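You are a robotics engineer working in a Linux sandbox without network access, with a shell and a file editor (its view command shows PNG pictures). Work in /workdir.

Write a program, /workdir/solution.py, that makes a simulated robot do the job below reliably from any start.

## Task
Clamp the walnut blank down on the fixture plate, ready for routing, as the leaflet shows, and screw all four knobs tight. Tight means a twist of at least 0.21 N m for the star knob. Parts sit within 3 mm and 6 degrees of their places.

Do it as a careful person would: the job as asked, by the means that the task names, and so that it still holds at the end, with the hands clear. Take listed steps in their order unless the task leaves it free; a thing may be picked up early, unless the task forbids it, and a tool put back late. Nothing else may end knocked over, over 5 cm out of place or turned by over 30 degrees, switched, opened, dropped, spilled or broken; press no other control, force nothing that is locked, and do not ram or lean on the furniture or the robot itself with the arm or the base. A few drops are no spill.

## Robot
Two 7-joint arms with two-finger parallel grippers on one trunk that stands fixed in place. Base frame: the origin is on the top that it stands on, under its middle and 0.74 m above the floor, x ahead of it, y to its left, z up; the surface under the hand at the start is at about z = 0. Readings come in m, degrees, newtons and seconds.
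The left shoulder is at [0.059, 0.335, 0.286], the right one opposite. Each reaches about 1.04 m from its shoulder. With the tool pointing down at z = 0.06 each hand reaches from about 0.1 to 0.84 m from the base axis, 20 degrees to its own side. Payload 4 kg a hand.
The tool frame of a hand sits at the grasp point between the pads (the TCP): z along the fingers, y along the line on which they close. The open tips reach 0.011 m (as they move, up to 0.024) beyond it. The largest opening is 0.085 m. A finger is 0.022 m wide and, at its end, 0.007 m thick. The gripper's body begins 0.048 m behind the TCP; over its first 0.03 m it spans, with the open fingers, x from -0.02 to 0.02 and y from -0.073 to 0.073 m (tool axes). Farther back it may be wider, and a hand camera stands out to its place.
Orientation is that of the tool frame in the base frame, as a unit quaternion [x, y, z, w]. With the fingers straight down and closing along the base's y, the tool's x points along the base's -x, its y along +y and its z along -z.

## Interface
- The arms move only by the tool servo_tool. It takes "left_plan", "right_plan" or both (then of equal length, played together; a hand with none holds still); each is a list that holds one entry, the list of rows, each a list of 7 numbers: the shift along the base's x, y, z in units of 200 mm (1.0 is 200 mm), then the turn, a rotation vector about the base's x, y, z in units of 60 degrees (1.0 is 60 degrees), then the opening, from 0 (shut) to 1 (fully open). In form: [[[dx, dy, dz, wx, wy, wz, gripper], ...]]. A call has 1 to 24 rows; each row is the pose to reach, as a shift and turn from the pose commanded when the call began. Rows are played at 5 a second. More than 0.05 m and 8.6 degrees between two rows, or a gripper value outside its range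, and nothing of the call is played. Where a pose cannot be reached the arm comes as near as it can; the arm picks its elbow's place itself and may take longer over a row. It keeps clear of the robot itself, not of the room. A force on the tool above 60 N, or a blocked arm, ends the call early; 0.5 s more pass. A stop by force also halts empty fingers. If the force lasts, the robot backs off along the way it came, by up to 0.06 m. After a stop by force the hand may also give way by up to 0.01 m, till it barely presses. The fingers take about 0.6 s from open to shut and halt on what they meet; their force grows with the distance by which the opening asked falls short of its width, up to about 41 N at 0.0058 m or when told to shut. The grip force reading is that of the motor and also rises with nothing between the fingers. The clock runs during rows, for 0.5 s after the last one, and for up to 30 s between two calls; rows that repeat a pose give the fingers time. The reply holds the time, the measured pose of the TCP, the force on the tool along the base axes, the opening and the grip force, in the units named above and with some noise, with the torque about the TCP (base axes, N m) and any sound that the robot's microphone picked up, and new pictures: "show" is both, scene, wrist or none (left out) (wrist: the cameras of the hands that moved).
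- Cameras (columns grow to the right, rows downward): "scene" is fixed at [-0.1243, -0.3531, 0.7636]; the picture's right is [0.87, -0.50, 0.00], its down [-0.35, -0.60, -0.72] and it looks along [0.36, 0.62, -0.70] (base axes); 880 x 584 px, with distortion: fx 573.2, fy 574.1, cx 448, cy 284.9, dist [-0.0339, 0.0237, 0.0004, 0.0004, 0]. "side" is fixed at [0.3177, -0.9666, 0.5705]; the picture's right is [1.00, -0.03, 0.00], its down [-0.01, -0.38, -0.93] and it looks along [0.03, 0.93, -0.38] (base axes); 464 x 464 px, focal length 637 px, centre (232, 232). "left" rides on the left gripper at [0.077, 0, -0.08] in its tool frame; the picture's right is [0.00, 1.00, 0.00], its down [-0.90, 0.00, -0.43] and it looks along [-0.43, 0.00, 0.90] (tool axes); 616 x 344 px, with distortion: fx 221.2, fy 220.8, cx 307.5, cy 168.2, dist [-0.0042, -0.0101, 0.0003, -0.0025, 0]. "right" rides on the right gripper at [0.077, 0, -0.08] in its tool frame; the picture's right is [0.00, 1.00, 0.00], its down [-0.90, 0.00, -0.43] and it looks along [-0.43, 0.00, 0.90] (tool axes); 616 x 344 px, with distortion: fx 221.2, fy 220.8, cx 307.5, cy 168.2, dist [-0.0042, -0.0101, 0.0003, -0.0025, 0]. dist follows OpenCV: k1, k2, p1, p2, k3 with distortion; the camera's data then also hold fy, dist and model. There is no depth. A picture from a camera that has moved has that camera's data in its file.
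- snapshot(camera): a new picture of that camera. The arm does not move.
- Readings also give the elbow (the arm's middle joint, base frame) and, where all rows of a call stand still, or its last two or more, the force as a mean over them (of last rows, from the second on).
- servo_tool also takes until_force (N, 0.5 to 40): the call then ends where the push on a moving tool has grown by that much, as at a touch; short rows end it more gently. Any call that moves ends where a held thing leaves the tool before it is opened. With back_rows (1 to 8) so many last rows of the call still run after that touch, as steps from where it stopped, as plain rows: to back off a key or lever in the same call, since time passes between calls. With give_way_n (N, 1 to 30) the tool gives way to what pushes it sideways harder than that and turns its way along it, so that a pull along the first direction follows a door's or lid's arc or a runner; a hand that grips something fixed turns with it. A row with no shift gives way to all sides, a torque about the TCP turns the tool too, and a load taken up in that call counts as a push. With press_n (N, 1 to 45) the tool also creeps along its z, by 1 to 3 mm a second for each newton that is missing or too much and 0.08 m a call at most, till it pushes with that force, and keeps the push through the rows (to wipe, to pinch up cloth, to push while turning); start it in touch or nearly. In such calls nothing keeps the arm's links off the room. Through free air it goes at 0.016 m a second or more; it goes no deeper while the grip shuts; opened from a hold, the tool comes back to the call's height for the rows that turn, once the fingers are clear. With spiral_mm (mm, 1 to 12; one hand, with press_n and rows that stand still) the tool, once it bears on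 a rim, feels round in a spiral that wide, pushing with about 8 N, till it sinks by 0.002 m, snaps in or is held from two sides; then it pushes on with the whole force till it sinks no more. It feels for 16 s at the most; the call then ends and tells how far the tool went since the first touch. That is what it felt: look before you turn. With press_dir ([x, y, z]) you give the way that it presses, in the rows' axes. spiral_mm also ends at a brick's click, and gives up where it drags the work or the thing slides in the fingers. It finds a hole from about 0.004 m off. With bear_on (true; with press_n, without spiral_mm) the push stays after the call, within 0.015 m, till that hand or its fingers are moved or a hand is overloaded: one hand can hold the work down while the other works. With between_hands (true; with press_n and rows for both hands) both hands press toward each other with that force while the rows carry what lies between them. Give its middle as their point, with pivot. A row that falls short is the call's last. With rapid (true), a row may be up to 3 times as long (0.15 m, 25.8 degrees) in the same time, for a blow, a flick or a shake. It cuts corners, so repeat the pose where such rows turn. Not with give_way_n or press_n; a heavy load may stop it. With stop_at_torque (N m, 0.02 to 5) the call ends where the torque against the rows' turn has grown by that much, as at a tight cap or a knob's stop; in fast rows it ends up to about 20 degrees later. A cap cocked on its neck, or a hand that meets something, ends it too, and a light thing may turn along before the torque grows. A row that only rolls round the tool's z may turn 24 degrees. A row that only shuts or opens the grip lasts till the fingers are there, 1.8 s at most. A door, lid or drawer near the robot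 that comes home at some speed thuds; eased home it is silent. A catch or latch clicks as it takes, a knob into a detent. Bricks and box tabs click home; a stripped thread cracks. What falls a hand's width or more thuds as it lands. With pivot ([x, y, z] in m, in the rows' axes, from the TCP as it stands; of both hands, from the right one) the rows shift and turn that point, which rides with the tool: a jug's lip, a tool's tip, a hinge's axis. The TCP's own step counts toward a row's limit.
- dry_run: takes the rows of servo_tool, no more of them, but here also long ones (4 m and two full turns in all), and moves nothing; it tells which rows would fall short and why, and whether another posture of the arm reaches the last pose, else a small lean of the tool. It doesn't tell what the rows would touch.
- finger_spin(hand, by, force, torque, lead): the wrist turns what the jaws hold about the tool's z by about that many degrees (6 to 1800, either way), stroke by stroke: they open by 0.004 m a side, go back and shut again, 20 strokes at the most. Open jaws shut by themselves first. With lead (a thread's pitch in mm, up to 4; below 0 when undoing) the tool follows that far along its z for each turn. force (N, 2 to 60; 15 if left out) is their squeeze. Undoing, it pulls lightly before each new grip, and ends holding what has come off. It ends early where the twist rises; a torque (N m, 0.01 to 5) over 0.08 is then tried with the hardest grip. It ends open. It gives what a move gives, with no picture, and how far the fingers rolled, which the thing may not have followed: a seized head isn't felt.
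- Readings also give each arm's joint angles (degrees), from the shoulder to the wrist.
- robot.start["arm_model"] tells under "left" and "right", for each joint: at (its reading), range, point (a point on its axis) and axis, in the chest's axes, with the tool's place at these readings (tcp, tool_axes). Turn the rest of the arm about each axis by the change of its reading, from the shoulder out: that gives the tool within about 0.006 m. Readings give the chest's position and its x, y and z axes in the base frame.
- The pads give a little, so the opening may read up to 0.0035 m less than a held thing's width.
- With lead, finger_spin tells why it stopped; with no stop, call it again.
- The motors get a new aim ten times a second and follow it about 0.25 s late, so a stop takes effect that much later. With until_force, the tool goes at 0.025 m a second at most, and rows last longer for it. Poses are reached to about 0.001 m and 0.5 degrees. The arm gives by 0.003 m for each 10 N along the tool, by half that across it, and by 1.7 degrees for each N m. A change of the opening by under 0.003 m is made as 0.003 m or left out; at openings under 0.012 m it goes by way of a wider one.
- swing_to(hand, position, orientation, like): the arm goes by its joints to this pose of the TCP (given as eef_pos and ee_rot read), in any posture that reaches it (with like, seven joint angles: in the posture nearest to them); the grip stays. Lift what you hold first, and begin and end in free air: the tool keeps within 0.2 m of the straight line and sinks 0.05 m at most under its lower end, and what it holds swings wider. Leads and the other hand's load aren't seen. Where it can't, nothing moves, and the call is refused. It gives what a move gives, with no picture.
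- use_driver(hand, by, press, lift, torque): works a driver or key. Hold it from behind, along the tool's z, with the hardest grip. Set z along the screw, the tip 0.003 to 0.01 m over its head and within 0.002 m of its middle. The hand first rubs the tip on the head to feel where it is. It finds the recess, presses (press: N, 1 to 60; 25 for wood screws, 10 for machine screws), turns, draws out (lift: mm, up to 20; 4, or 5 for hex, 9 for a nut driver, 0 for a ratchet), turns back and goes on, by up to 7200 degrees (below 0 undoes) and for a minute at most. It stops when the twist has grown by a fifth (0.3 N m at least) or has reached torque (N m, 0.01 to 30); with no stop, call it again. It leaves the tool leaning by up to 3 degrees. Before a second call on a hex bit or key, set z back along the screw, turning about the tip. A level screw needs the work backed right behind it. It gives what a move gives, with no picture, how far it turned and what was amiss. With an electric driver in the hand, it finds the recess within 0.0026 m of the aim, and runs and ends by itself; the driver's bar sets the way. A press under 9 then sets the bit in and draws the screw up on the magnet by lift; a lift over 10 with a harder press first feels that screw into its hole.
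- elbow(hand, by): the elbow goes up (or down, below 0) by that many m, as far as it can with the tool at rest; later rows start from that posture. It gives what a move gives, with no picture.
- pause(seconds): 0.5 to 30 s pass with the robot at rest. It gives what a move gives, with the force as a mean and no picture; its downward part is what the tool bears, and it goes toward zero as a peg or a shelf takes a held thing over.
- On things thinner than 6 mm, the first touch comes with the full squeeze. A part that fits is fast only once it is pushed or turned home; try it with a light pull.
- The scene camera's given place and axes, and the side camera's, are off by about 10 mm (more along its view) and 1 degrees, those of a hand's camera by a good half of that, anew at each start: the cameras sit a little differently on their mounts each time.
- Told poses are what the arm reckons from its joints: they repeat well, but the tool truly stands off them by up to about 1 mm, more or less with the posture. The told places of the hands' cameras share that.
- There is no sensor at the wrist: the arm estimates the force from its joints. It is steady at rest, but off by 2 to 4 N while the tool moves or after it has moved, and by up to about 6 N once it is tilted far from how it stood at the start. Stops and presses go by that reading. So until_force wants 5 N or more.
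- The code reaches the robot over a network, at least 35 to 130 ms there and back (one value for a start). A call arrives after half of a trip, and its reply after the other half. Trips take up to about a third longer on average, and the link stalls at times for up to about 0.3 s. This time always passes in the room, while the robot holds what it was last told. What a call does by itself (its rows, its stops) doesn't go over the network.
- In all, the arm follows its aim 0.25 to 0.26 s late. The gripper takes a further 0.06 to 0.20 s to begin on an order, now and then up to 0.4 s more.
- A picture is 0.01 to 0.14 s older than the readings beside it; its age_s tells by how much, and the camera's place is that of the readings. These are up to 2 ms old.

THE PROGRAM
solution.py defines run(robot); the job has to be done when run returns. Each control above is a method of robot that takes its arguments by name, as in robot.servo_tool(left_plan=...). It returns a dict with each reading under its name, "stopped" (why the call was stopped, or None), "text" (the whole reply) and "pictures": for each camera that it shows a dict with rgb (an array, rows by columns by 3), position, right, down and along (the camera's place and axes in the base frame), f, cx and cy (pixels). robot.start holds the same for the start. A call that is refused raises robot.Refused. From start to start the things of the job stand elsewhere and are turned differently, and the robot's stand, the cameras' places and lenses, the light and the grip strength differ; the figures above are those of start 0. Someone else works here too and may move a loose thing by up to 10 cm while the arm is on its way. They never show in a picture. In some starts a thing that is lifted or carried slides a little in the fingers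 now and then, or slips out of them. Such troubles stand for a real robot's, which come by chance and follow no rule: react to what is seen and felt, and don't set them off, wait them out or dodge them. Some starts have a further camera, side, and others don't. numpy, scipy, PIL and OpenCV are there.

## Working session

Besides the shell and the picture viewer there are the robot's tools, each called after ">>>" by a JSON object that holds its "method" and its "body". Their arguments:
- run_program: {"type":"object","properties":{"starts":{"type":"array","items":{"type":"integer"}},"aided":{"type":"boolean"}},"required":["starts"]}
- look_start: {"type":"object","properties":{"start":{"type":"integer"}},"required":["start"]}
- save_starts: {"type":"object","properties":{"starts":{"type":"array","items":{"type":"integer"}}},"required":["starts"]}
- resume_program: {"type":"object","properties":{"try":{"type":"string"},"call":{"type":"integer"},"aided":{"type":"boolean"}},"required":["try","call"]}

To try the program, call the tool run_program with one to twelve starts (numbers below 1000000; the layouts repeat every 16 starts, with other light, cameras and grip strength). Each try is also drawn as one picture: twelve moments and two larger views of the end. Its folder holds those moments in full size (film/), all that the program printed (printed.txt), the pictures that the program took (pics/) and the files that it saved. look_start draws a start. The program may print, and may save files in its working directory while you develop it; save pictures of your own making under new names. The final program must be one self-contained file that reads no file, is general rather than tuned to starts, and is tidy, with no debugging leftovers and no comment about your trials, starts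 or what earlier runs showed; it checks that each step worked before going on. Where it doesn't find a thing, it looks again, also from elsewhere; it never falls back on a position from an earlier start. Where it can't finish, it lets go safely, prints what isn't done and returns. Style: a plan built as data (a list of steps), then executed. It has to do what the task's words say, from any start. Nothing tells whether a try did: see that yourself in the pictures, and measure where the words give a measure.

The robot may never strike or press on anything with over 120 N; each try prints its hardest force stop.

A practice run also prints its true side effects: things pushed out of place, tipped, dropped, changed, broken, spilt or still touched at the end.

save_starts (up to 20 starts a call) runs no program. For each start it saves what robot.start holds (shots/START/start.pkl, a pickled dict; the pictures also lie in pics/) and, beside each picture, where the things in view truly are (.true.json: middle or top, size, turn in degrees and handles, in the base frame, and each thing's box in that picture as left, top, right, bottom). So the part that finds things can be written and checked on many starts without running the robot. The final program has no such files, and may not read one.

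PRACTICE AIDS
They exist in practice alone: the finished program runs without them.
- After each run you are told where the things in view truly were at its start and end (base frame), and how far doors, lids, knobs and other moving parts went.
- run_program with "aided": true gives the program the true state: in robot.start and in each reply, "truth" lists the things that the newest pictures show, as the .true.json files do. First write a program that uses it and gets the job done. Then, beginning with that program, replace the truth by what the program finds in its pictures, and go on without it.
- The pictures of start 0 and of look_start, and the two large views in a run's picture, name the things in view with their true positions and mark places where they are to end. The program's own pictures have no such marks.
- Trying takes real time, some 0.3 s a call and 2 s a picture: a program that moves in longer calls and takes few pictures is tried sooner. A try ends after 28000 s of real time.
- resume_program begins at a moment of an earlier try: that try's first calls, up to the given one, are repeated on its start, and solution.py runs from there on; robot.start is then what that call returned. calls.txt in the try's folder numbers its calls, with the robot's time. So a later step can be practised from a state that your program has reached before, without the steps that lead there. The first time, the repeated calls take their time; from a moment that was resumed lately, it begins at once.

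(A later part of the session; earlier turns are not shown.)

```bash
cd /workdir && cat src/h_planner.py src/i_bench.py
```

```text
# ---------------------------------------------------------------- planning

HOVER = 0.065


def arm_spheres(chain, joints):
    """Centres and radii of spheres that cover an arm and its hand, for rows of joint angles."""
    links, shares = chain.links(joints), np.linspace(0, 1, 7)[1:, None]
    centres = [links[:, None, k] + shares * (links[:, None, k + 1] - links[:, None, k]) for k in range(4)]
    return np.concatenate(centres, 1), np.r_[np.full(23, ARM_RADIUS), 0.115]


@dataclass
class Hold:
    """One way for a hand to hold a part where it rests or is to rest."""
    hand: str
    grasp: Grasp
    symmetry: np.ndarray
    opening: float

    def tool(self, part):
        return part @ self.symmetry @ self.grasp.tool


@dataclass
class Move:
    thing: Thing
    take: Hold
    leave: Hold
    goal: object        # a Slot, or a pose on the bench
    cost: float


@dataclass
class Slide:
    """The shut fingertips bear on a part at tool, and draw it along by shift."""
    thing: Thing
    hand: str
    tool: np.ndarray
    shift: np.ndarray
    cost: float


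class Planner:
    """Chooses grasps, vantage points and paths that the arms can reach without touching anything."""

    def __init__(self, arms, bench, cameras):
        self.arms, self.bench, self.cameras = arms, bench, cameras
        self.parks, self.avoided = {}, []

    def avoid(self, hand, tool, penalty=8):
        """Make tool poses like this one dearer from now on."""
        self.avoided.append((hand, tool, penalty))

    def other_arm(self, hand):
        other = HANDS[hand == "left"]
        chain = self.arms.chains[other]
        joints = chain.solve(self.parks[other])[0] if other in self.parks else self.arms.joints(other)
        centres, radii = arm_spheres(chain, joints)
        return centres[0], radii

    def posture_cost(self, hand, tools, space):
        """Joint angles for the tool poses, and a cost that grows near joint limits, walls and the other arm."""
        if len(tools) > 1000:
            halves = [self.posture_cost(hand, some, space) for some in np.array_split(tools, 2)]
            return tuple(map(np.concatenate, zip(*halves)))
        chain = self.arms.chains[hand]
        joints, room = chain.solve(tools)
        centres, radii = arm_spheres(chain, joints)
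        others, other_radii = self.other_arm(hand)
        apart = cdist(centres.reshape(-1, 3), others).reshape(len(tools), len(radii), -1) - other_radii - radii[:, None]
        apart = np.minimum(apart[:, :-1].min((1, 2)), apart[:, -1, 12:].min(1))
        to_walls = (space.to_walls(centres[:, :18]) - ARM_RADIUS).min(1)
        cost = 4 * ramp(room, 20 * DEG, 0) + 5 * ramp(apart, 0.05, 0.0) + 0.3 * np.abs(joints[:, 6])
        return joints, np.where((room > 2 * DEG) & (apart > 0) & (to_walls > 0.005), cost, np.inf)

    def reach_cost(self, hand, tools, space):
        """What it costs the arm to come down to each of the tool poses."""
        above = tools + pose(UP * HOVER) - np.eye(4)
        cost = np.maximum(*(self.posture_cost(hand, some, space)[1] for some in (tools, above)))
        for side, tool, penalty in self.avoided:
            near = np.linalg.norm(tools[:, :2, 3] - tool[:2, 3], axis=1) < 0.015
            cost += penalty * (side == hand) * near * (np.sum(tools[:, :3, :3] * tool[:3, :3], (1, 2)) > 2.9)
        return cost + 5 * np.arccos(np.clip(-tools[:, 2, 2], -1, 1))

    def hold_costs(self, hand, kind, poses, space, symmetries, grasps):
        """For each pose of the part and each grasp: the least cost, and a function that gives that Hold."""
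        tools = np.array(poses)[:, None, None] @ np.array(symmetries) @ np.array([g.tool for g in grasps])[:, None]
        costs, openings = np.full(tools.shape[:3], np.inf), np.zeros(tools.shape[:3])
        lean = np.arccos(np.clip(-tools[..., 2, 2], -1, 1))
        widths = np.broadcast_to(np.array([g.width for g in grasps])[:, None], costs.shape)
        lowest = tools[..., 2, 3] + tip_reach(widths) * tools[..., 2, 2] - 0.011 * np.abs(tools[..., 2, 0])
        askew = np.abs(tools[..., 2, 1])
        for width in np.unique(widths):
            chosen = np.flatnonzero((widths == width) & (lean < 52 * DEG) & (lowest > 1.2 * MM) & (askew < 0.5))
            if not len(chosen):
                continue
            some = tools.reshape(-1, 4, 4)[chosen]
            cost = self.reach_cost(hand, some, space)
            chosen, some, cost = (a[np.isfinite(cost)] for a in (chosen, some, cost))
            for play, extra in ((5, 0), (2.5, 2)) if len(chosen) else ():
                opening = min(width + 2 * play * MM, OPEN)
                total = cost + extra + space.cost(some, hand_points(round(width / MM), round(opening / MM)))
                better = total < costs.flat[chosen]
                costs.flat[chosen[better]], openings.flat[chosen[better]] = total[better], opening

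        def hold(p, g):
            s = np.argmin(costs[p, g])
            return Hold(hand, grasps[g], symmetries[s], openings[p, g, s])

        return costs.min(2) + [g.cost / 2 for g in grasps], hold

    def next_move(self, kind, active):
        """The best next move for a part of that kind: to a free slot, or else to a better place on the bench."""
        bench, grasps = self.bench, grasps_of(kind)
        free = [slot for slot in bench.slots if slot.kind == kind and slot.thing is None]
        in_the_way = [thing for thing in bench.loose(kind) if bench.over_plate(thing)][:1]
        space, seats, takes, moves = bench.space(*in_the_way), {}, {}, []
        for hand in HANDS:
            poses = [bench.plates[hand] @ slot.pose for slot in free]
            costs, hold = self.hold_costs(hand, kind, poses, space, turns(24) if kind == "knob" else SYMMETRIES[kind], grasps)
            seats[hand] = np.where([g.square or kind != "knob" for g in grasps], costs, np.inf), hold
        for thing in in_the_way or bench.loose(kind):
            around = bench.space(thing)
            for hand in HANDS:
                costs, hold = self.hold_costs(hand, kind, [thing.pose], around, SYMMETRIES[kind], grasps)
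                takes[thing, hand] = costs + 2 * (hand != active), hold
                total = takes[thing, hand][0] + seats[hand][0]
                s, g = np.unravel_index(np.argmin(total), total.shape)
                moves.append(Move(thing, hold(0, g), seats[hand][1](s, g), free[s], total[s, g]))
        if min(move.cost for move in moves) > 33:
            moves += self.detours(kind, takes, seats, space)
        if min(move.cost for move in moves) > 33:
            for thing in {move.thing for move in moves}:
                if min(takes[thing, hand][0].min() for hand in HANDS) > 27:
                    moves += self.slides(thing)
        best = min(moves, key=lambda move: move.cost)
        if not np.isfinite(best.cost):
            raise Trouble(f"no hand can bring a {kind} to its place")
        return best

    def detours(self, kind, takes, seats, space):
        """Moves that set a part down on a free spot, from where one or two more bring it to a slot."""
        poses = self.free_poses(kind, space)
        if not poses:
            return []
        stops = {hand: self.hold_costs(hand, kind, poses, space, SYMMETRIES[kind], grasps_of(kind)) for hand in HANDS}
        onward = np.min([(stops[hand][0] + seats[hand][0].min(0)).min(1) for hand in HANDS], 0)
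        further = [(stops[hand][0] + (stops[hand][0] + onward[:, None]).min(0)).min(1) for hand in HANDS]
        onward, moves = np.minimum(onward, np.min(further, 0) + 12), []
        for (thing, hand), (costs, hold) in takes.items():
            total = costs + stops[hand][0] + onward[:, None] + 12
            p, g = np.unravel_index(np.argmin(total), total.shape)
            moves.append(Move(thing, hold(0, g), stops[hand][1](p, g), poses[p], total[p, g]))
        return moves

    def slides(self, thing):
        """Ways to draw a part that the fingers can hardly get round to where they can."""
        space, kind, found = self.bench.space(thing), thing.kind, []
        shifts = np.array([length * yaw[:3, 0] for yaw in turns(12) for length in (0.025, 0.05)])
        points = carry(thing.pose, thing.shape.middle + 0.9 * (thing.shape.points[::3] - thing.shape.middle))
        swept = [space.overlaps(np.array([pose(share * shift) for shift in shifts]), points)[0] for share in (0.3, 0.65, 1)]
        ends = [shifted(thing.pose, shift) for shift in shifts]
        onward = np.min([self.hold_costs(hand, kind, ends, space, SYMMETRIES[kind], grasps_of(kind))[0].min(1) for hand in HANDS], 0)
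        onward += 40 * np.linalg.norm(shifts, axis=1) + np.where(np.max(swept, 0)[:, [0, 5]].max(1) > 0, np.inf, 0)
        spans = [solid.crossing(thing.middle, UP) for solid in thing.solids()]
        top = thing.middle + UP * max(leave for enter, leave in spans if enter < leave)
        tools = np.array([pose(top, pointing_down(yaw * DEG, tilt * DEG)) @ pose((0.011 * np.sign(tilt), 0, -tip_reach(0)))
                          for yaw in range(0, 360, 15) for tilt in (0, 15, -15, 30, -30, 45, -45)])
        for hand, k in itertools.product(HANDS, np.argsort(onward)[:5]):
            costs = np.max([self.reach_cost(hand, some, space) + space.cost(some, hand_points(0))
                            for some in (tools + pose(share * shifts[k]) - np.eye(4) for share in (0, 0.5, 1))], 0)
            found.append(Slide(thing, hand, tools[np.argmin(costs)], shifts[k], costs.min() + onward[k] + 15))
        return found

    def resting_place(self, load):
        """A hold and a free pose on the bench for the part as it is now held."""
        kind, hold, space = load.thing.kind, load.hold, self.bench.space(load.thing)
        poses = self.free_poses(kind, space)
        if poses:
            costs, hold_at = self.hold_costs(hold.hand, kind, poses, space, SYMMETRIES[kind], [hold.grasp])
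            if np.isfinite(costs.min()):
                return hold_at(np.argmin(costs), 0), poses[np.argmin(costs)]
        raise Trouble(f"there is no free place for the {kind}")

    def free_poses(self, kind, space):
        """Ways for a part to rest on the roomiest spots of bench within easy reach of either hand or of both."""
        grid, radius = space.GRID, SHAPES[kind].radius
        points = grid.points(0)
        empty = (space.tops.max(2) < 0) & (points[..., 0] > 0.03) & (space.to_walls(points) > 0.08)
        room = cv2.distanceTransform(empty.astype(np.uint8), cv2.DIST_L2, 3) * grid.pitch
        ease = [ramp(np.abs(np.linalg.norm(points[..., :2] - self.arms.chains[hand].shoulder[:2], axis=2) - 0.46), 0.24, 0.12)
                for hand in HANDS]
        near = ramp(np.linalg.norm(points - self.bench.plate[:3, 3], axis=2), 1.5, 0.2)
        spots = []
        for reach in (np.minimum(*ease), *ease):
            value = np.minimum(room, radius + 0.04) * reach * near * (room > radius - 0.005)
            cell = np.unravel_index(np.argmax(value), value.shape)
            if value[cell] > 0 and all(np.linalg.norm(grid.place(cell) - spot) > 0.05 for spot in spots):
                spots.append(grid.place(cell))
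        yaws = turns(8) if kind == "strap" else turns(12)[:6]
        return [flat_pose(*spot) @ yaw @ rest for spot in spots for rest in RESTS[kind] for yaw in yaws]

    def choose_parks(self):
        """For each hand the pose farthest out to its own side that is clear."""
        space, self.parks, parks = self.bench.space(), {}, {}
        for hand, side in zip(HANDS, (1, -1)):
            foot = self.arms.chains[hand].shoulder[:2]
            tools = np.array([pose((*foot + 0.28 * np.array([np.cos(bearing), np.sin(bearing)]), 0.33),
                                   pointing_down(bearing + np.pi)) for bearing in side * np.arange(0, 71, 10) * DEG])
            clear = space.overlaps(tools, hand_points(85))[2] > 0.03
            parks[hand] = tools[np.flatnonzero(clear).max(initial=0)]
        self.parks = parks

    def vantage(self, hand, spot, distance, earlier=(), slant=0.0):
        """A tool pose, turned otherwise than the earlier ones, whose camera sees the spot at about that slant; and its cost."""
        space, mount, tools, costs = self.bench.space(), self.cameras[hand], [], []
        for yaw, tilt, aside in itertools.product(range(0, 360, 15), (0, 12, 25, 40, 55), (0, -0.4, 0.4)):
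            axes = pointing_down(yaw * DEG, tilt * DEG)
            sight = axes @ mount[:3, :3] @ unit(np.array([aside, -0.12, 1]))
            tools.append(pose(spot - distance * sight - axes @ mount[:3, 3], axes))
            alike = sum(np.exp(4 * (np.sum(axes * tool[:3, :3]) - 3) / 2) for tool in earlier)
            costs.append(7 * (1 + 3 * slant) * (np.arccos(-sight[2]) - slant) ** 2 + abs(aside) + 0.02 * tilt + 14 * alike)
        tools = np.array(tools)
        joints, posture = self.posture_cost(hand, tools, space)
        costs = costs + posture + 0.8 * np.abs(joints - self.arms.joints(hand)).max(1)
        costs += 3 * space.cost(tools, np.vstack([hand_points(85), hand_points(85) + UP * 0.03]))
        return tools[np.argmin(costs)], costs.min()

    def moving_points(self, hand, load):
        """Points on the hand and its load, in the tool's frame."""
        gap = self.arms.gap(hand)
        points = hand_points(*sorted({round(gap / MM), round(max(self.arms.opening[hand], gap) / MM)}))
        return np.vstack([points, load.points()]) if load else points

    def stood_off(self, tool):
        """The pose a little farther from the nearest of the robot's columns."""
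        feet = [MAST[0]] + [chain.shoulder for chain in self.arms.chains.values()]
        away = min(((tool[:3, 3] - foot) * [1, 1, 0] for foot in feet), key=np.linalg.norm)
        return shifted(tool, 0.08 * unit(away))

    def rise_to_swing(self, hand, load=None):
        """How far the tool must rise before the arm can swing its elbow upright, or None where there is no room."""
        tools = self.arms.chains[hand].forward(np.linspace(self.arms.joints(hand), self.arms.upright(hand), 40))[0]
        depths, lows, walls = self.bench.space(load and load.thing).overlaps(tools, self.moving_points(hand, load), 0.1)
        rise = max(depths[:, [3, 6]].max(), -lows.min()) + 0.055
        return max(rise, 0.0) if rise < 0.15 and walls.min() > 0.01 else None

    def route(self, hand, goal, load=None):
        """A path to the goal that goes up, over everything on the way, and down again.

        It comes in two parts, of which the second, mostly empty, runs close to the clutter.
        """
        arms, space, points = self.arms, self.bench.space(load and load.thing), self.moving_points(hand, load)
        chain, start = arms.chains[hand], arms.tool(hand)
        first, last, out, back = chain.solve([start, goal, self.stood_off(start), self.stood_off(goal)])[0]
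        for joints, like in ((first, arms.joints(hand)), (out, first), (back, last)):
            joints[6] = like[6] + wrap(joints[6] - like[6])
        ways = [[first, last], [first, back, last], [first, out, last], [first, out, back, last]]
        for drawn_in in (np.radians([0, 10, 0, 105, 0, 65, 0]), np.radians([0, -3, 0, 118, 0, 65, 0])):
            ways.append([first] + [drawn_in + joints * [1, 0, 0, 0, 0, 0, 1] for joints in (first, last)] + [last])
        best = (np.inf, None)
        for way in ways:
            joints = np.vstack([np.linspace(a, b, 2 + int(np.abs(b - a).max() / (1.5 * DEG))) for a, b in zip(way, way[1:])])
            tools = chain.forward(joints)[0]
            tools[:, 2, 3] = np.linspace(start[2, 3], goal[2, 3], len(tools))
            tools[0], tools[-1] = start, goal
            depths, lows, _ = space.overlaps(tools, points)
            along = np.r_[0, np.cumsum(np.linalg.norm(np.diff(tools[:, :2, 3], axis=0), axis=1))]
            close = np.abs(along - along[:, None]) < 0.04
            for layers, penalty in (([4, 6], 0), ([2, 5], 3), ([1], 10)):
                needed = tools[:, 2, 3] + np.maximum(np.maximum(depths[:, layers].max(1), 0.018 - lows) + 0.022, 0)
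                if needed.max() > 0.45:
                    continue
                needed = np.maximum(tools[:, 2, 3], np.where(close & (needed > tools[:, 2, 3]), needed, 0).max(1))
                path = tools.copy()
                path[:, 2, 3] = np.minimum(np.maximum.accumulate(needed), np.maximum.accumulate(needed[::-1])[::-1])
                walls = space.overlaps(path, points)[2]
                posture = self.posture_cost(hand, path[2:-2:2], space)[1] if len(path) > 4 else np.zeros(1)
                posture = posture[np.argmax(np.isfinite(posture[:8])):]     # an awkward start has to be left somehow
                cost = (penalty + posture.max() + 8 * ramp(walls.min(), min(0.03, walls[0], walls[-1]) - MM, -MM)
                        + 10 * path[:, 2, 3].max() + 0.02 * len(path))
                if walls.min() > min(0.003, walls[0] - MM) and cost < best[0]:
                    best = (cost, list(path) + [goal])
                if cost < np.inf:
                    break
        if best[1] is None:
            self.avoid(hand, goal, 20)
            raise Trouble(f"the {hand} arm has no clear way")
        path = spaced([start] + best[1], 0.004, 1.5 * DEG)
        free = 1 + np.flatnonzero(space.overlaps(np.array(path), points)[0][:, 5] < 0).max(initial=0)
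        return path[:free], path[free:]


# ---------------------------------------------------------------- what stands where

COUNTS = {"pin": 2, "blank": 1, "block": 4, "strap": 4, "knob": 4}
SURE = 0.5
MOVED = 0.13        # how far from its place a part is looked for when someone has moved it


class Bench:
    """What the pictures have shown of the bench. feet holds the places of the arms' columns."""

    def __init__(self, feet):
        self.columns = [rod(np.array([x, y, 0]), np.array([x, y, 0.6]), ARM_RADIUS) for x, y in feet]
        self.plate, self.plates = None, {}
        self.leaflet = self.holder = self.walls = None
        self.things, self.slots, self.clutter = [], slots(), Clutter()
        self.lost = {}      # for each kind, where a part of it was last known to be

    def loose(self, kind=None):
        seated = [slot.thing for slot in self.slots]
        return [thing for thing in self.things if kind in (None, thing.kind) and thing not in seated]

    def missing(self, kind):
        return COUNTS[kind] - sum(thing.kind == kind for thing in self.things)

    def forget(self, thing, where):
        self.things.remove(thing)
        self.lost[thing.kind] = where
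        for slot in self.slots:
            if slot.thing is thing:
                slot.thing = None

    def known(self):
        return list(filter(None, [Thing("plate", self.plate), self.leaflet, self.holder] + self.things))

    def solids(self, without=None, plate=True):
        return [solid for thing in self.known()[not plate:] if thing is not without for solid in thing.solids()]

    def over_plate(self, thing):
        corners = carry(inverse(self.plate) @ thing.pose, thing.shape.corners)
        return np.all(np.abs(corners[:, :2]) < SHAPES["plate"].corners[:, :2].max(0) - 0.005, 1).any()

    def space(self, without=None):
        return Space(self.solids(without) + TRUNK + self.columns, self.clutter.heights(Space.GRID), self.walls)

    def likely(self, points):
        """How likely a part is to lie at each point: on the bench near the plate, and not in the leaflet."""
        weight = ramp(np.linalg.norm(points - self.plate[:3, 3], axis=-1), 0.85, 0.55)
        weight = weight * np.all(points[..., :2] < self.walls, -1) * (points[..., 0] > -0.08)
        for solid in self.leaflet.solids() if self.leaflet else ():
            weight = weight * (solid.distance(points) > 0)
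        return weight

    def likely_near(self, spot, reach):
        return lambda points: self.likely(points) * ramp(np.linalg.norm((points - spot)[..., :2], axis=-1), 1.3 * reach, reach)

    def map_room(self, views):
        leaflet = find_leaflet(views, self.plate)
        if leaflet is not None:
            self.leaflet = Thing("leaflet", leaflet)
        self.walls = find_walls(views, self.plate, self.leaflet.solids() if self.leaflet else ())

    def map_clutter(self, views):
        self.clutter = Clutter()
        for view in views:
            self.clutter.add(view, self.solids(), self.walls)

    def find(self, kind, views):
        """Add the parts of that kind which the views show standing upright on the bench or in their holder."""
        if kind == "pin":
            found = find_things("holder", views, self.likely_near(self.plate[:3, 3], 0.45), self.solids())
            note("   seen holder", [(t.middle[:2] * 1000, round(t.score, 2)) for t in found[:3]])  # DEV
            if found and found[0].score > 0.4:
                self.holder = found[0]
                self.things += [Thing("pin", self.holder.pose @ flat_pose(side * HOLDER_PINS * MM, 0, HOLDER_FLOOR * MM))
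                                for side in (1, -1)]
        else:
            for thing in find_things(kind, views, self.likely, self.solids(), 6 + self.missing(kind)):
                note("   seen", kind, thing.middle[:2] * 1000, yaw_of(thing.pose), round(thing.score, 2))  # DEV
                if self.missing(kind) and thing.score > SURE and not thing.overlaps(self.solids()):
                    self.things.append(thing)

    def stray(self, kind, views, spot):
        """A part of that kind that is not accounted for, best near the spot, or None."""
        near = self.likely_near(spot, 0.12)
        thing = find_fallen(kind, views, lambda point: 0.7 * self.likely(point) + 0.3 * near(point), self.known())
        note("   stray", thing and (kind, thing.middle * 1000, round(thing.score, 2), "tilt %.0f" % np.degrees(np.arccos(np.clip(thing.pose[2, 2], -1, 1)))))  # DEV
        return thing if thing and thing.score > (0.25 if kind == "pin" else 0.33) else None

    def sighted(self, thing, view):
        """A loose part as a close view shows it at or by its place, with its score."""
        (shape, start), blockers = thing.looks(), self.solids(thing)
        if shape is SHAPES["pin top"]:
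            start = search(shape, start, view, 0.009, [0])[1]
            seen = fit(shape, start, [view], spread(3, 3, 0.3, 0.1, 0.1, 0.1), None, blockers, (2, 1.5, 1.5))
            return Thing("pin", seen.pose @ inverse(thing.looks()[1]) @ thing.pose, 1.5 * seen.support)
        yaws = np.arange(-24, 25, 8) if thing.kind == "knob" else np.arange(-9, 10, 3)
        start = search(shape, start, view, 0.007, yaws * DEG, colour_map(view, thing.kind))[1]
        return judge(thing.kind, start, [view], blockers)

    def refit(self, thing, view):
        """Fit a loose part to a close view. Returns whether it is still about where it was."""
        seen = self.sighted(thing, view)
        note("   refit", thing.kind, round(seen.score, 2), (seen.middle - thing.middle) * 1000, yaw_of(seen.pose) - yaw_of(thing.pose))  # DEV
        if seen.score < 0.68 and thing.kind != "pin":
            other = self.elsewhere(thing, view)
            if other and other.score > seen.score + 0.08:
                return False
        if seen.score < min(0.4, 0.75 * thing.score):
            return False
        thing.pose = seen.pose
        return True

    def elsewhere(self, thing, view):
        """The part as the view shows it a little way from its place, or None."""
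        others = self.solids(thing)
        found = find_things(thing.kind, [view], self.likely_near(thing.middle, MOVED), others, 3)
        return next((other for other in found if other.score > SURE and not other.overlaps(others)
                     and np.linalg.norm(other.middle - thing.middle) > 0.006), None)

    def follow_moves(self, view, target):
        """Note the new place of each part round the target that has been moved. Returns whether there is one."""
        moved = False
        for thing in self.loose():
            in_sight = view.sees(carry(thing.pose, thing.shape.corners) + UP * 0.002, self.solids(thing)).mean() > 0.7
            near = np.linalg.norm(thing.middle - target.middle) < MOVED + thing.shape.radius
            if thing is not target and thing.kind != "pin" and near and in_sight and self.sighted(thing, view).score < 0.35:
                other = self.elsewhere(thing, view)
                note("   neighbour gone", thing.kind, thing.middle * 1000, other and other.middle * 1000)  # DEV
                if other:
                    thing.pose, moved = other.pose, True
        return moved

    def aim(self, slot, view, share):
        """The slot's pose as surveyed, shifted by a share of what a close view of the plate adds."""
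        plate = self.plates[view.hand]
        goal = plate @ slot.pose
        seen = fit(SHAPES["plate"], plate, [view], spread(1.5, 1.5, 0.4, 0.1, 0.1, 0.2), goal, self.solids(plate=False), (3, 2, 1.5))
        note("   aim", seen.support, (seen.pose @ slot.pose - goal)[:3, 3] * 1000)  # DEV
        return shifted(goal, (seen.pose @ slot.pose - goal)[:3, 3] * [share, share, 0] * (seen.support > 0.5))

    def shows(self, thing, view):
        """Whether the view shows the part at its pose, and not standing higher."""
        (shape, frame), blockers = thing.looks(), self.solids(thing)
        if thing.kind == "knob":
            frame = search(shape, frame, view, 0.0, np.arange(0, 60, 10) * DEG)[1]
        lift = best_shift(shape, frame, view, UP, -0.002, 0.014, blockers)
        seen = fit(shape, frame, [view], spread(1.5, 1.5, 0.4, 0.3, 0.3, 2), None, blockers, (3, 2, 1.5))
        note("   shows", thing.kind, seen.support, seen.visible, lift * 1000, difference(frame, seen.pose) * [1e3, 1e3, 1e3, 57, 57, 57])  # DEV
        return lift < 3 * MM and seen.support > 0.35 and flat_distance(frame, seen.pose) < 3.5 * MM
```

```bash
cd /workdir && cat src/j_job.py src/z_dev.py
```

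```text
# ---------------------------------------------------------------- the job

ATTEMPTS = 12
THREAD = 1.25 * MM
TWIST = 0.45        # N m, well over what counts as tight, since the arm only estimates it


@dataclass
class Load:
    """A part in the fingers."""
    thing: Thing
    hold: Hold
    grip: np.ndarray    # the part's pose in the tool's frame

    def __post_init__(self):
        """The pads square and centre what they close on."""
        planned = inverse(self.hold.tool(np.eye(4)))
        off = difference(np.eye(4), self.grip @ inverse(planned))
        self.grip = nudged(np.eye(4), off * [1, 0, 1, 0, 1, 0]) @ planned

    def hold_as(self, hold):
        """Relabel the part by one of its symmetries, so that it is held as in hold."""
        self.grip, self.hold = self.grip @ self.hold.symmetry @ inverse(hold.symmetry), hold

    def points(self):
        return carry(self.grip, np.vstack([self.thing.shape.points[::4], self.thing.shape.corners]))

    def measure(self, view):
        """Take the grip from what the view shows of the part."""
        shape, start = self.thing.looks()
        start = search(shape, start, view, 0.004, [0])[1]
        seen = fit(shape, start, [view], spread(2, 1, 0.5, 0.2, 1.5, 0.5), view.tool, (), (3, 2, 1.5))
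        note("   in hand", seen.support, difference(self.thing.pose, seen.pose) * [1e3, 1e3, 1e3, 57, 57, 57])  # DEV
        if seen.support > 0.5:
            self.thing.appear_at(seen.pose)
            self.grip = inverse(view.tool) @ self.thing.pose


class Job:
    """The actions that the plan's steps name."""

    def __init__(self, robot):
        self.arms = Arms(robot)
        self.bench = Bench([chain.shoulder[:2] for chain in self.arms.chains.values()])
        self.views = [self.arms.view(hand) for hand in HANDS]
        self.planner = Planner(self.arms, self.bench, {view.hand: inverse(view.tool) @ view.told for view in self.views})
        self.active, self.load = "left", None

    # -- getting about

    def straighten(self, hand, beyond=40 * DEG):
        """Swing back an arm whose elbow has drifted from the upright posture that the planner reckons with."""
        arms = self.arms
        if np.abs(arms.joints(hand) - arms.upright(hand))[:3].max() > beyond:
            rise = self.planner.rise_to_swing(hand, self.load)
            note("   straighten", hand, np.degrees(arms.joints(hand)), rise, arms.reading["t"])  # DEV
            if rise is not None:
                with contextlib.suppress(Trouble):
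                    arms.travel(hand, [raised(arms.tool(hand), rise)], 0.025)
                with contextlib.suppress(Trouble):
                    arms.swing(hand, arms.tool(hand))
            note("   straightened", np.degrees(arms.joints(hand)), arms.reading["t"])  # DEV

    def go(self, hand, goal, look=True):
        """Take the hand and its load to goal, feeling the way near clutter. Returns a picture from there."""
        arms = self.arms
        for tries_left in (2, 1, 0):
            try:
                free, close = self.planner.route(hand, goal, self.load)
                arms.travel(hand, free, 0.025 if self.load else 0.04, rest=1, look=look and not close)
                if close and arms.move(hand, close, 0.004, rest=1, look=look, until_force=10):
                    self.planner.avoid(hand, goal, 60)
                    arms.move(hand, [raised(arms.tool(hand), 0.04)], 0.015)
                    raise Trouble(f"something is in the way of the {hand} hand")
                return arms.view(hand) if look else None
            except OutOfReach:
                if not tries_left:
                    self.planner.avoid(hand, goal, 20)
                    raise
                self.straighten(hand, 0.0)

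    def park(self, hand):
        if flat_distance(self.arms.tool(hand), self.planner.parks[hand]) > 0.01:
            self.go(hand, self.planner.parks[hand], look=False)
            self.straighten(hand, 25 * DEG)

    def take_turn(self, hand):
        self.park(HANDS[hand == "left"])
        self.active = hand
        self.straighten(hand)

    def look_at(self, spot, distance, hands=HANDS, earlier=(), slant=0.0):
        """A picture of the spot by whichever of the hands gets the better one, or None."""
        choices = [(hand, *self.planner.vantage(hand, spot, distance, earlier, slant)) for hand in hands]
        hand, tool, cost = min(choices, key=lambda choice: choice[2] + 3 * (choice[0] != self.active))
        note("  vantage", hand, tool[:3, 3] * 1000, cost)  # DEV
        if not np.isfinite(cost):
            return None
        self.take_turn(hand)
        self.arms.opening[hand] = OPEN
        return self.go(hand, tool)

    # -- finding things

    def find_plate(self):
        arms, bench = self.arms, self.bench
        for hand, side in (("right", -1), ("left", 1)):
            arms.swing(hand, pose((0.3, side * 0.36, 0.36), pointing_down(np.pi, 15 * DEG)))
            self.views.append(arms.look(hand))
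        bench.plate = find_plate(self.views)
        for hand, x, y in (("left", 0.3, 0.1), ("left", 0.3, 0.42), ("right", 0.3, -0.1), ("right", 0.3, -0.42)):
            if bench.plate is None:
                self.views.append(arms.look(hand, [pose((x, y, 0.34), pointing_down(np.pi, 15 * DEG))]))
                bench.plate = find_plate(self.views[-1:])
        if bench.plate is None:
            raise Trouble("the fixture plate is not in sight")
        bench.plates = dict.fromkeys(HANDS, bench.plate)
        bench.map_room(self.views)
        self.planner.choose_parks()

    def survey(self, hand):
        """Calibrate the hand's camera on the plate, then look over that hand's side of the bench."""
        bench, views, sightings, doubt = self.bench, [], [], np.inf
        for distance in (0.3, 0.27, 0.3, 0.26, 0.34, 0.3):
            view = self.look_at(raised(bench.plate, PLATE_TOP * MM)[:3, 3], distance, [hand], [v.tool for v in views])
            if view is None:
                continue
            views.append(view)
            seen = sight_plate(view, bench.plate, 0.03, np.arange(-2, 3, 2) * DEG)
            note("  sighting", seen.support, seen.visible, seen.pose[:3, 3] * 1000)  # DEV
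            if seen.support > 0.65 and seen.visible > 0.45:
                sightings.append((view.told, seen))
                mount, bench.plates[hand], doubt = calibrate(sightings, bench.plate)
                note("  calibrated", hand, mount * [1e3, 1e3, 1e3, 57, 57, 57], bench.plates[hand][:3, 3] * 1000, yaw_of(bench.plates[hand]), doubt * 1000)  # DEV
            if len(sightings) >= 4 and doubt < 0.6 * MM:
                break
        if doubt > 2 * MM:
            raise Trouble(f"the {hand} camera gets no good view of the plate")
        self.arms.mounts[hand], bench.plate = mount, bench.plates["left"]
        for x, y in ((0.1, 0.3), (-0.15, 0.3), (-0.2, 0.0), (-0.15, -0.3), (0.0, -0.45), (0.15, -0.33)):
            spot = bench.plates[hand][:3, 3] + [x, y, 0]
            view = self.look_at(spot, 0.37, [hand]) if (spot[1] > 0.05) == (hand == "left") else None
            if view:
                views.append(view)
        self.views += views

    def find_parts(self):
        bench = self.bench
        bench.map_room(self.views)
        for kind in ("strap", "knob", "blank", "pin", "block"):
            bench.find(kind, self.views)
        bench.map_clutter(self.views)
        for kind in filter(bench.missing, COUNTS):
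            self.look_for(kind)
            bench.map_clutter(self.views)
        self.views.clear()

    def look_for(self, kind):
        """Look for the missing parts of that kind from three sides: where one was lost, then all round the plate."""
        bench = self.bench
        spots = [bench.lost[kind] * [1, 1, 0]] * 2 if kind in bench.lost else []
        spots += [bench.plate[:3, 3] + [x, y, 0] for y in (0.3, -0.3, 0.0) for x in (-0.15, 0.12)]
        for spot in spots:
            for _ in range(2 * bench.missing(kind)):
                views = []
                for distance, slant in ((0.24, 0), (0.22, 40 * DEG), (0.22, 40 * DEG)):
                    views += filter(None, [self.look_at(spot, distance, HANDS, [view.tool for view in views], slant)])
                thing = bench.stray(kind, views, spot)
                if thing is None:
                    break
                if np.linalg.norm((thing.middle - spot)[:2]) < 0.06:
                    bench.things.append(thing)
                if not bench.missing(kind):
                    return
                spot = thing.middle
        if bench.missing(kind):
            raise Lost(f"a {kind} is not in sight")

    # -- handling parts

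    def assemble(self, kind):
        """Bring one more part of that kind to a free slot, and try again where that goes wrong."""
        for _ in range(ATTEMPTS):
            try:
                self.look_for(kind)
                move = self.planner.next_move(kind, self.active)
                if isinstance(move, Slide):
                    note(" move slide", kind, move.hand, move.thing.middle * 1000, move.shift * 1000, move.cost, move.tool[:3, 2])  # DEV
                    self.slide(move)
                    continue
                note(" move", kind, move.take.hand, move.thing.middle * 1000, "->", (move.goal.pose if isinstance(move.goal, Slot) else move.goal)[:3, 3] * 1000, "cost %.1f" % move.cost, "lean", [round(np.degrees(np.arccos(-t[2, 2]))) for t in [move.take.tool(move.thing.pose)]], move.take.grasp.width * 1000, move.take.opening * 1000)  # DEV
                self.pick(move.thing, move.take)
                if isinstance(move.goal, Slot):
                    self.seat(move.leave, move.goal)
                    return
                self.set_down(move.leave, move.goal)
            except Lost:
                raise
            except Trouble as trouble:
                note(" TROUBLE", trouble)  # DEV
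                print(f"Trying again: {trouble}.")
                self.empty_hand()
        raise Trouble(f"a {kind} would not go to its place")

    def hover(self, thing, hold):
        """Look at the part from just above it. Returns the tool's pose for the grasp."""
        arms, bench, hand, before = self.arms, self.bench, hold.hand, thing.pose
        self.take_turn(hand)
        if arms.gap(hand) > hold.opening + 3 * MM:
            arms.set_opening(hand, hold.opening)
        arms.opening[hand] = hold.opening
        view = self.go(hand, raised(hold.tool(before), HOVER))
        if not bench.refit(thing, view):
            bench.forget(thing, thing.middle)
            raise Trouble(f"the {thing.kind} is no longer where it was")
        if np.linalg.norm(difference(before, thing.pose)[3:]) > 20 * DEG:
            raise Trouble(f"the {thing.kind} lies another way round")
        if bench.follow_moves(view, thing):
            raise Trouble("a part nearby has been moved")
        tool = hold.tool(thing.pose)
        if not arms.can_reach(hand, tool):
            self.planner.avoid(hand, tool, 60)
            raise Trouble(f"the {hand} arm cannot get to the {thing.kind} that way")
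        return tool

    def pick(self, thing, hold):
        """Take the part and lift it a little."""
        arms, hand, tool = self.arms, hold.hand, self.hover(thing, hold)
        arms.travel(hand, [raised(tool, HOVER), raised(tool, 0.05)], 0.02)
        arms.move(hand, [tool], 0.005, rest=1, until_force=10)
        note("   at grasp", difference(tool, arms.tool(hand)) * [1e3, 1e3, 1e3, 57, 57, 57])  # DEV
        if np.linalg.norm(arms.tool(hand)[:3, 3] - tool[:3, 3]) < 2.5 * MM:
            arms.set_opening(hand, 0.0)
            note("   gap", arms.gap(hand) * 1000, hold.grasp.width * 1000)  # DEV
            if -4.5 * MM < arms.gap(hand) - hold.grasp.width < 3.5 * MM:
                self.load, arms.held = Load(thing, hold, inverse(arms.tool(hand)) @ thing.pose), arms.gap(hand)
                arms.travel(hand, [raised(arms.tool(hand), 0.018)], 0.006)
                return
            arms.set_opening(hand, hold.opening)
        before, view = thing.pose, arms.look(hand, [raised(arms.tool(hand), HOVER)], 0.02)
        if not self.bench.refit(thing, view):
            self.bench.forget(thing, thing.middle)
            raise Trouble(f"the {thing.kind} was moved")
        if flat_distance(before, thing.pose) < 3 * MM:
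            self.planner.avoid(hand, tool)
        raise Trouble(f"the fingers did not get round the {thing.kind}")

    def bring_over(self, goal, height):
        """Carry the part to that height over goal, and see whether it has slid down in the fingers."""
        load = self.load
        view = self.go(self.active, raised(goal @ inverse(load.grip), height))
        load.thing.pose = view.tool @ load.grip
        slide = best_shift(*load.thing.looks(), view, UP, -0.014, 0.002, self.bench.solids(load.thing))
        note("   slide", load.thing.kind, slide * 1000)  # DEV
        if slide < -1.5 * MM:
            load.thing.pose = raised(load.thing.pose, slide)
            load.grip = inverse(view.tool) @ load.thing.pose
        return view

    def seat(self, hold, slot):
        """Put the held part into the slot and make sure that it sits there."""
        arms, bench, load, hand = self.arms, self.bench, self.load, self.active
        load.hold_as(hold)
        for attempt in range(3):
            view = self.bring_over(bench.plates[hand] @ slot.pose, slot.entry + 0.016)
            if attempt:
                load.measure(view)
            goal = bench.aim(slot, view, 1.0 if attempt else 0.5)
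            tool = goal @ inverse(load.grip)
            above = raised(tool, slot.entry + 0.005)
            arms.travel(hand, [raised(above, 0.005), above], 0.005)
            arms.settle(hand, above)
            if self.start_thread(tool) if slot.kind == "knob" else self.insert(tool, slot.entry, 3 + attempt):
                break
            arms.travel(hand, [raised(arms.tool(hand), 0.012)], 0.005)
        else:
            self.planner.avoid(hand, tool)
            raise Trouble(f"the {slot.kind} does not go home")
        tight = slot.kind != "knob" or self.screw(tool)
        view = self.release(goal)
        if not (self.sits_at(load.thing, goal, view) and tight):
            bench.forget(load.thing, goal[:3, 3])
            raise Trouble(f"the {slot.kind} does not sit as it should")
        slot.thing = load.thing

    def lower(self, tool, force):
        """Go down to the pose or till the part touches. Returns how far above the pose that is."""
        self.arms.move(self.active, [raised(tool, -0.0015)], 0.0025, until_force=force)
        note("   down", difference(tool, self.arms.tool(self.active)) * [1e3, 1e3, 1e3, 57, 57, 57], self.arms.reading["stopped"] and "touched")  # DEV
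        return self.arms.tool(self.active)[2, 3] - tool[2, 3]

    def insert(self, tool, entry, spiral):
        """Lower the part, and feel round in a spiral where it bears on a rim. Returns whether it went in."""
        arms, short, before = self.arms, self.lower(tool, 9), np.inf
        while 2.5 * MM < short < before - 3 * MM:
            arms.play(self.active, [arms.tool(self.active)] * 4, press_n=10, spiral_mm=spiral, press_dir=[0, 0, -1])
            short, before = arms.tool(self.active)[2, 3] - tool[2, 3], short
            note("   spiral", difference(tool, arms.tool(self.active)) * [1e3, 1e3, 1e3, 57, 57, 57], arms.reading["stopped"])  # DEV
        return short < min(entry - 3 * MM, 6 * MM)

    def start_thread(self, tool):
        """Set the knob on its stud and give it a first turn. Returns whether it then withstands a light pull."""
        arms, hand = self.arms, self.active
        self.lower(tool, 8)
        start = arms.tool(hand)
        rolls = [start @ flat_pose(0, 0, 0, degrees * DEG) for degrees in (0, 0, *range(15, 151, 15))]
        arms.play(hand, rolls, press_n=5, press_dir=[0, 0, -1])
        turned = arms.tool(hand)
        arms.move(hand, [raised(turned, 0.007)], 0.0012, until_force=12)
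        note("   pull", (turned - tool)[:3, 3] * 1000, (arms.tool(hand) - turned)[:3, 3] * 1000, arms.reading[hand + "_ft_force"])  # DEV
        return bool(arms.reading["stopped"]) and arms.tool(hand)[2, 3] - turned[2, 3] < 4 * MM

    def screw(self, tool):
        """Turn the knob down the stud. Returns whether it bore the twist twice running."""
        arms, hand, bore = self.arms, self.active, False
        arms.held, height = None, arms.tool(hand)[2, 3] - tool[2, 3]
        for _ in range(8):
            stopped = arms.call("finger_spin", hand=hand, by=1800, lead=THREAD / MM, torque=TWIST, force=20)
            rolled = abs(arms.reading["fingers rolled"]) / 360
            arms.opening[hand], height = max(arms.gap(hand), 0.044), max(height - rolled * THREAD, 0.0)
            note("   spin", (arms.tool(hand)[:3, 3] - tool[:3, 3]) * 1000, arms.reading["t"], arms.reading["fingers rolled"], arms.reading["strokes"], arms.gap(hand) * 1000)  # DEV
            bore_before, bore = bore, "torque asked for" in (stopped or "")
            if bore and bore_before and rolled < 0.1:
                return True
            if stopped and not bore:
                arms.set_opening(hand, arms.opening[hand])
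                arms.travel(hand, [raised(arms.tool(hand), 0.045)], 0.015)
                self.straighten(hand, 0.0)
                self.go(hand, raised(tool, height + 0.03), look=False)
                arms.move(hand, [raised(tool, height)], 0.004, until_force=8)
        return False

    def slide(self, way):
        """Draw a part along under the shut fingertips."""
        arms, hand, thing = self.arms, way.hand, way.thing
        self.take_turn(hand)
        self.planner.avoid(hand, way.tool, 15)
        arms.set_opening(hand, 0.0)
        self.go(hand, raised(way.tool, 0.03), look=False)
        arms.move(hand, [raised(way.tool, -0.004)], 0.004, until_force=7)
        note("   slide touch", (arms.tool(hand) - way.tool)[:3, 3] * 1000)  # DEV
        if arms.tool(hand)[2, 3] - way.tool[2, 3] < 0.008:
            arms.move(hand, [shifted(arms.tool(hand), way.shift)], 0.005, press_n=7, press_dir=[0, 0, -1])
            thing.pose = shifted(thing.pose, way.shift)
        if not self.bench.refit(thing, arms.look(hand, [raised(arms.tool(hand), HOVER)], 0.02)):
            self.bench.forget(thing, thing.middle)

    def set_down(self, hold, goal):
        """Stand the held part on the bench."""
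        load = self.load
        load.hold_as(hold)
        self.bring_over(goal, 0.02)
        tool = goal @ inverse(load.grip)
        self.arms.travel(self.active, [raised(tool, 0.01)], 0.005)
        self.lower(tool, 7)
        if not self.bench.refit(load.thing, self.release(goal)):
            self.bench.forget(load.thing, goal[:3, 3])

    def release(self, goal):
        """Let go of the part at goal, draw back and take a picture."""
        arms, hand, load = self.arms, self.active, self.load
        arms.held, self.load, load.thing.pose = None, None, goal
        arms.set_opening(hand, max(load.hold.opening, arms.opening[hand]))
        return arms.look(hand, [raised(arms.tool(hand), 0.055)], 0.015)

    def sits_at(self, thing, goal, view):
        """Whether the part is at goal, by that view or else by a second one from elsewhere."""
        if self.bench.shows(thing, view):
            return True
        view = self.look_at(thing.middle, 0.2, [self.active], [view.tool])
        return view is not None and self.bench.shows(thing, view)

    def empty_hand(self):
        """After a mishap: stand what is held on a free spot, or else on what lies below, and open the fingers."""
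        arms, hand = self.arms, self.active
        if self.load and arms.held:
            with contextlib.suppress(Trouble):
                self.set_down(*self.planner.resting_place(self.load))
        if self.load:
            tool, thing, holding = arms.tool(hand), self.load.thing, arms.held
            self.load = arms.held = None
            self.bench.forget(thing, tool[:3, 3])
            if holding:
                arms.move(hand, [raised(tool, 0.03 - tool[2, 3])], 0.005, until_force=7)
                arms.set_opening(hand, arms.gap(hand) + 0.012)
                arms.move(hand, [raised(tool, 0.03)], 0.015)

    def inspect(self):
        """Make sure from above that every part is still in its place."""
        doubted, tools = [slot.thing for slot in self.bench.slots], []
        for distance in (0.22, 0.22, 0.26):
            view = self.look_at(raised(self.bench.plate, 0.05)[:3, 3], distance, earlier=tools) if doubted else None
            if view:
                tools.append(view.tool)
                doubted = [thing for thing in doubted if not self.bench.shows(thing, view)]
        if doubted:
            raise Trouble(f"a {doubted[0].kind} does not show in its place")

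    def withdraw(self):
        """Let go of whatever is held and take both hands away from the work."""
        with contextlib.suppress(Trouble):
            self.empty_hand()
        for hand in (self.active, HANDS[self.active == "left"]):
            if hand in self.planner.parks:
                with contextlib.suppress(Trouble):
                    self.park(hand)


PLAN = ([("find the fixture plate", Job.find_plate, ())]
        + [(f"survey the bench with the {hand} hand", Job.survey, (hand,)) for hand in HANDS]
        + [("find the parts", Job.find_parts, ())]
        + [(f"fit {kind} {number} of {count}", Job.assemble, (kind,))
           for kind, count in COUNTS.items() for number in range(1, count + 1)]
        + [("check the finished work", Job.inspect, ())])


def run(robot):
    job = Job(robot)
    for number, (words, action, arguments) in enumerate(PLAN):
        note("STEP", words, job.arms.reading["t"]); checkpoint(job, number)  # DEV
        try:
            action(job, *arguments)
        except Trouble as trouble:
            print(f"Stopped: {trouble}. Not done: {', '.join(step[0] for step in PLAN[number:])}.")
            break
    else:
        print("The blank is clamped and all four knobs are tight.")
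    job.withdraw()


import pickle, time, traceback
np.set_printoptions(precision=2, suppress=True, linewidth=170)
_TRACE = []
def yaw_of(P): return round(float(np.degrees(np.arctan2(P[1, 0], P[0, 0]))), 1)
def note(*a):
    with open("notes.txt", "a") as f: print("#%d" % len(_TRACE), *[round(float(x), 2) if isinstance(x, (float, np.floating)) else x for x in a], file=f)
def trace(arms, control, arguments):
    r = dict(arms.reading); r["pictures"] = {k: {a: b for a, b in p.items() if a != "rgb"} for k, p in r.get("pictures", {}).items()}
    r["control"], r["arguments"], r["cpu"] = control, arguments, time.process_time()
    if control == "dry_run": r["pictures"], r["stopped"] = {}, None
    _TRACE.append(r)
    if r["stopped"] or "sound" in r["text"].lower(): note("      call", control, r["stopped"], [l for l in r["text"].split("\n") if "sound" in l.lower()])
def checkpoint(job, number):
    b = job.bench
    state = dict(call=len(_TRACE), number=number, mounts={h: m.copy() for h, m in job.arms.mounts.items()}, plate=b.plate, plates=dict(b.plates), walls=b.walls,
                 leaflet=b.leaflet and b.leaflet.pose, holder=b.holder and b.holder.pose, things=[(t.kind, t.pose) for t in b.things],
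                 slots=[b.things.index(s.thing) if s.thing else None for s in b.slots], parks=job.planner.parks, active=job.active, opening=dict(job.arms.opening),
                 clutter=np.packbits((b.clutter.votes[..., 0] == 0) & (b.clutter.votes[..., 1] >= 2)))
    _STATES.append(state)
_STATES = []
_RESUME = None
def _restore(robot):
    import base64, zlib
    start, st = pickle.loads(zlib.decompress(base64.b64decode(_RESUME)))
    for k in ("arm_model", "chest position"): robot.start.setdefault(k, start[k])
    robot.start.setdefault("pictures", {})
    job = Job(robot); b = job.bench
    for h in HANDS: job.arms.mounts[h] = st["mounts"][h]
    b.plate, b.plates, b.walls = st["plate"], st["plates"], st["walls"]
    b.leaflet = None if st["leaflet"] is None else Thing("leaflet", st["leaflet"]); b.holder = None if st["holder"] is None else Thing("holder", st["holder"])
    b.things = [Thing(k, p) for k, p in st["things"]]
    for sl, i in zip(b.slots, st["slots"]): sl.thing = None if i is None else b.things[i]
    v = b.clutter.votes; v[..., 1] = 2 * np.unpackbits(st["clutter"])[:v[..., 0].size].reshape(v.shape[:-1])
    job.planner.parks, job.active, job.arms.opening = st["parks"], st["active"], st["opening"]
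    return job, st["number"]
_run = run
def run(robot):
    t = time.time()
    global Job, PLAN
    try:
        if _RESUME:
            job, number = _restore(robot); PLAN = [(w, a if k >= number else lambda *x: None, x) for k, (w, a, x) in enumerate(PLAN)]
            Job = type("Job", (Job,), {"__new__": lambda cls, robot: job})
        _run(robot)
    except Exception: note(traceback.format_exc()); print(traceback.format_exc()[-600:])
    finally:
        start = dict(robot.start); start["pictures"] = {k: {a: b for a, b in p.items() if a != "rgb"} for k, p in start["pictures"].items()}
        pickle.dump((start, _TRACE, _STATES), open("trace.pkl", "wb")); print("real %.0f cpu %.0f sim %.0f" % (time.time() - t, time.process_time(), _TRACE[-1]["t"] if _TRACE else 0))
```

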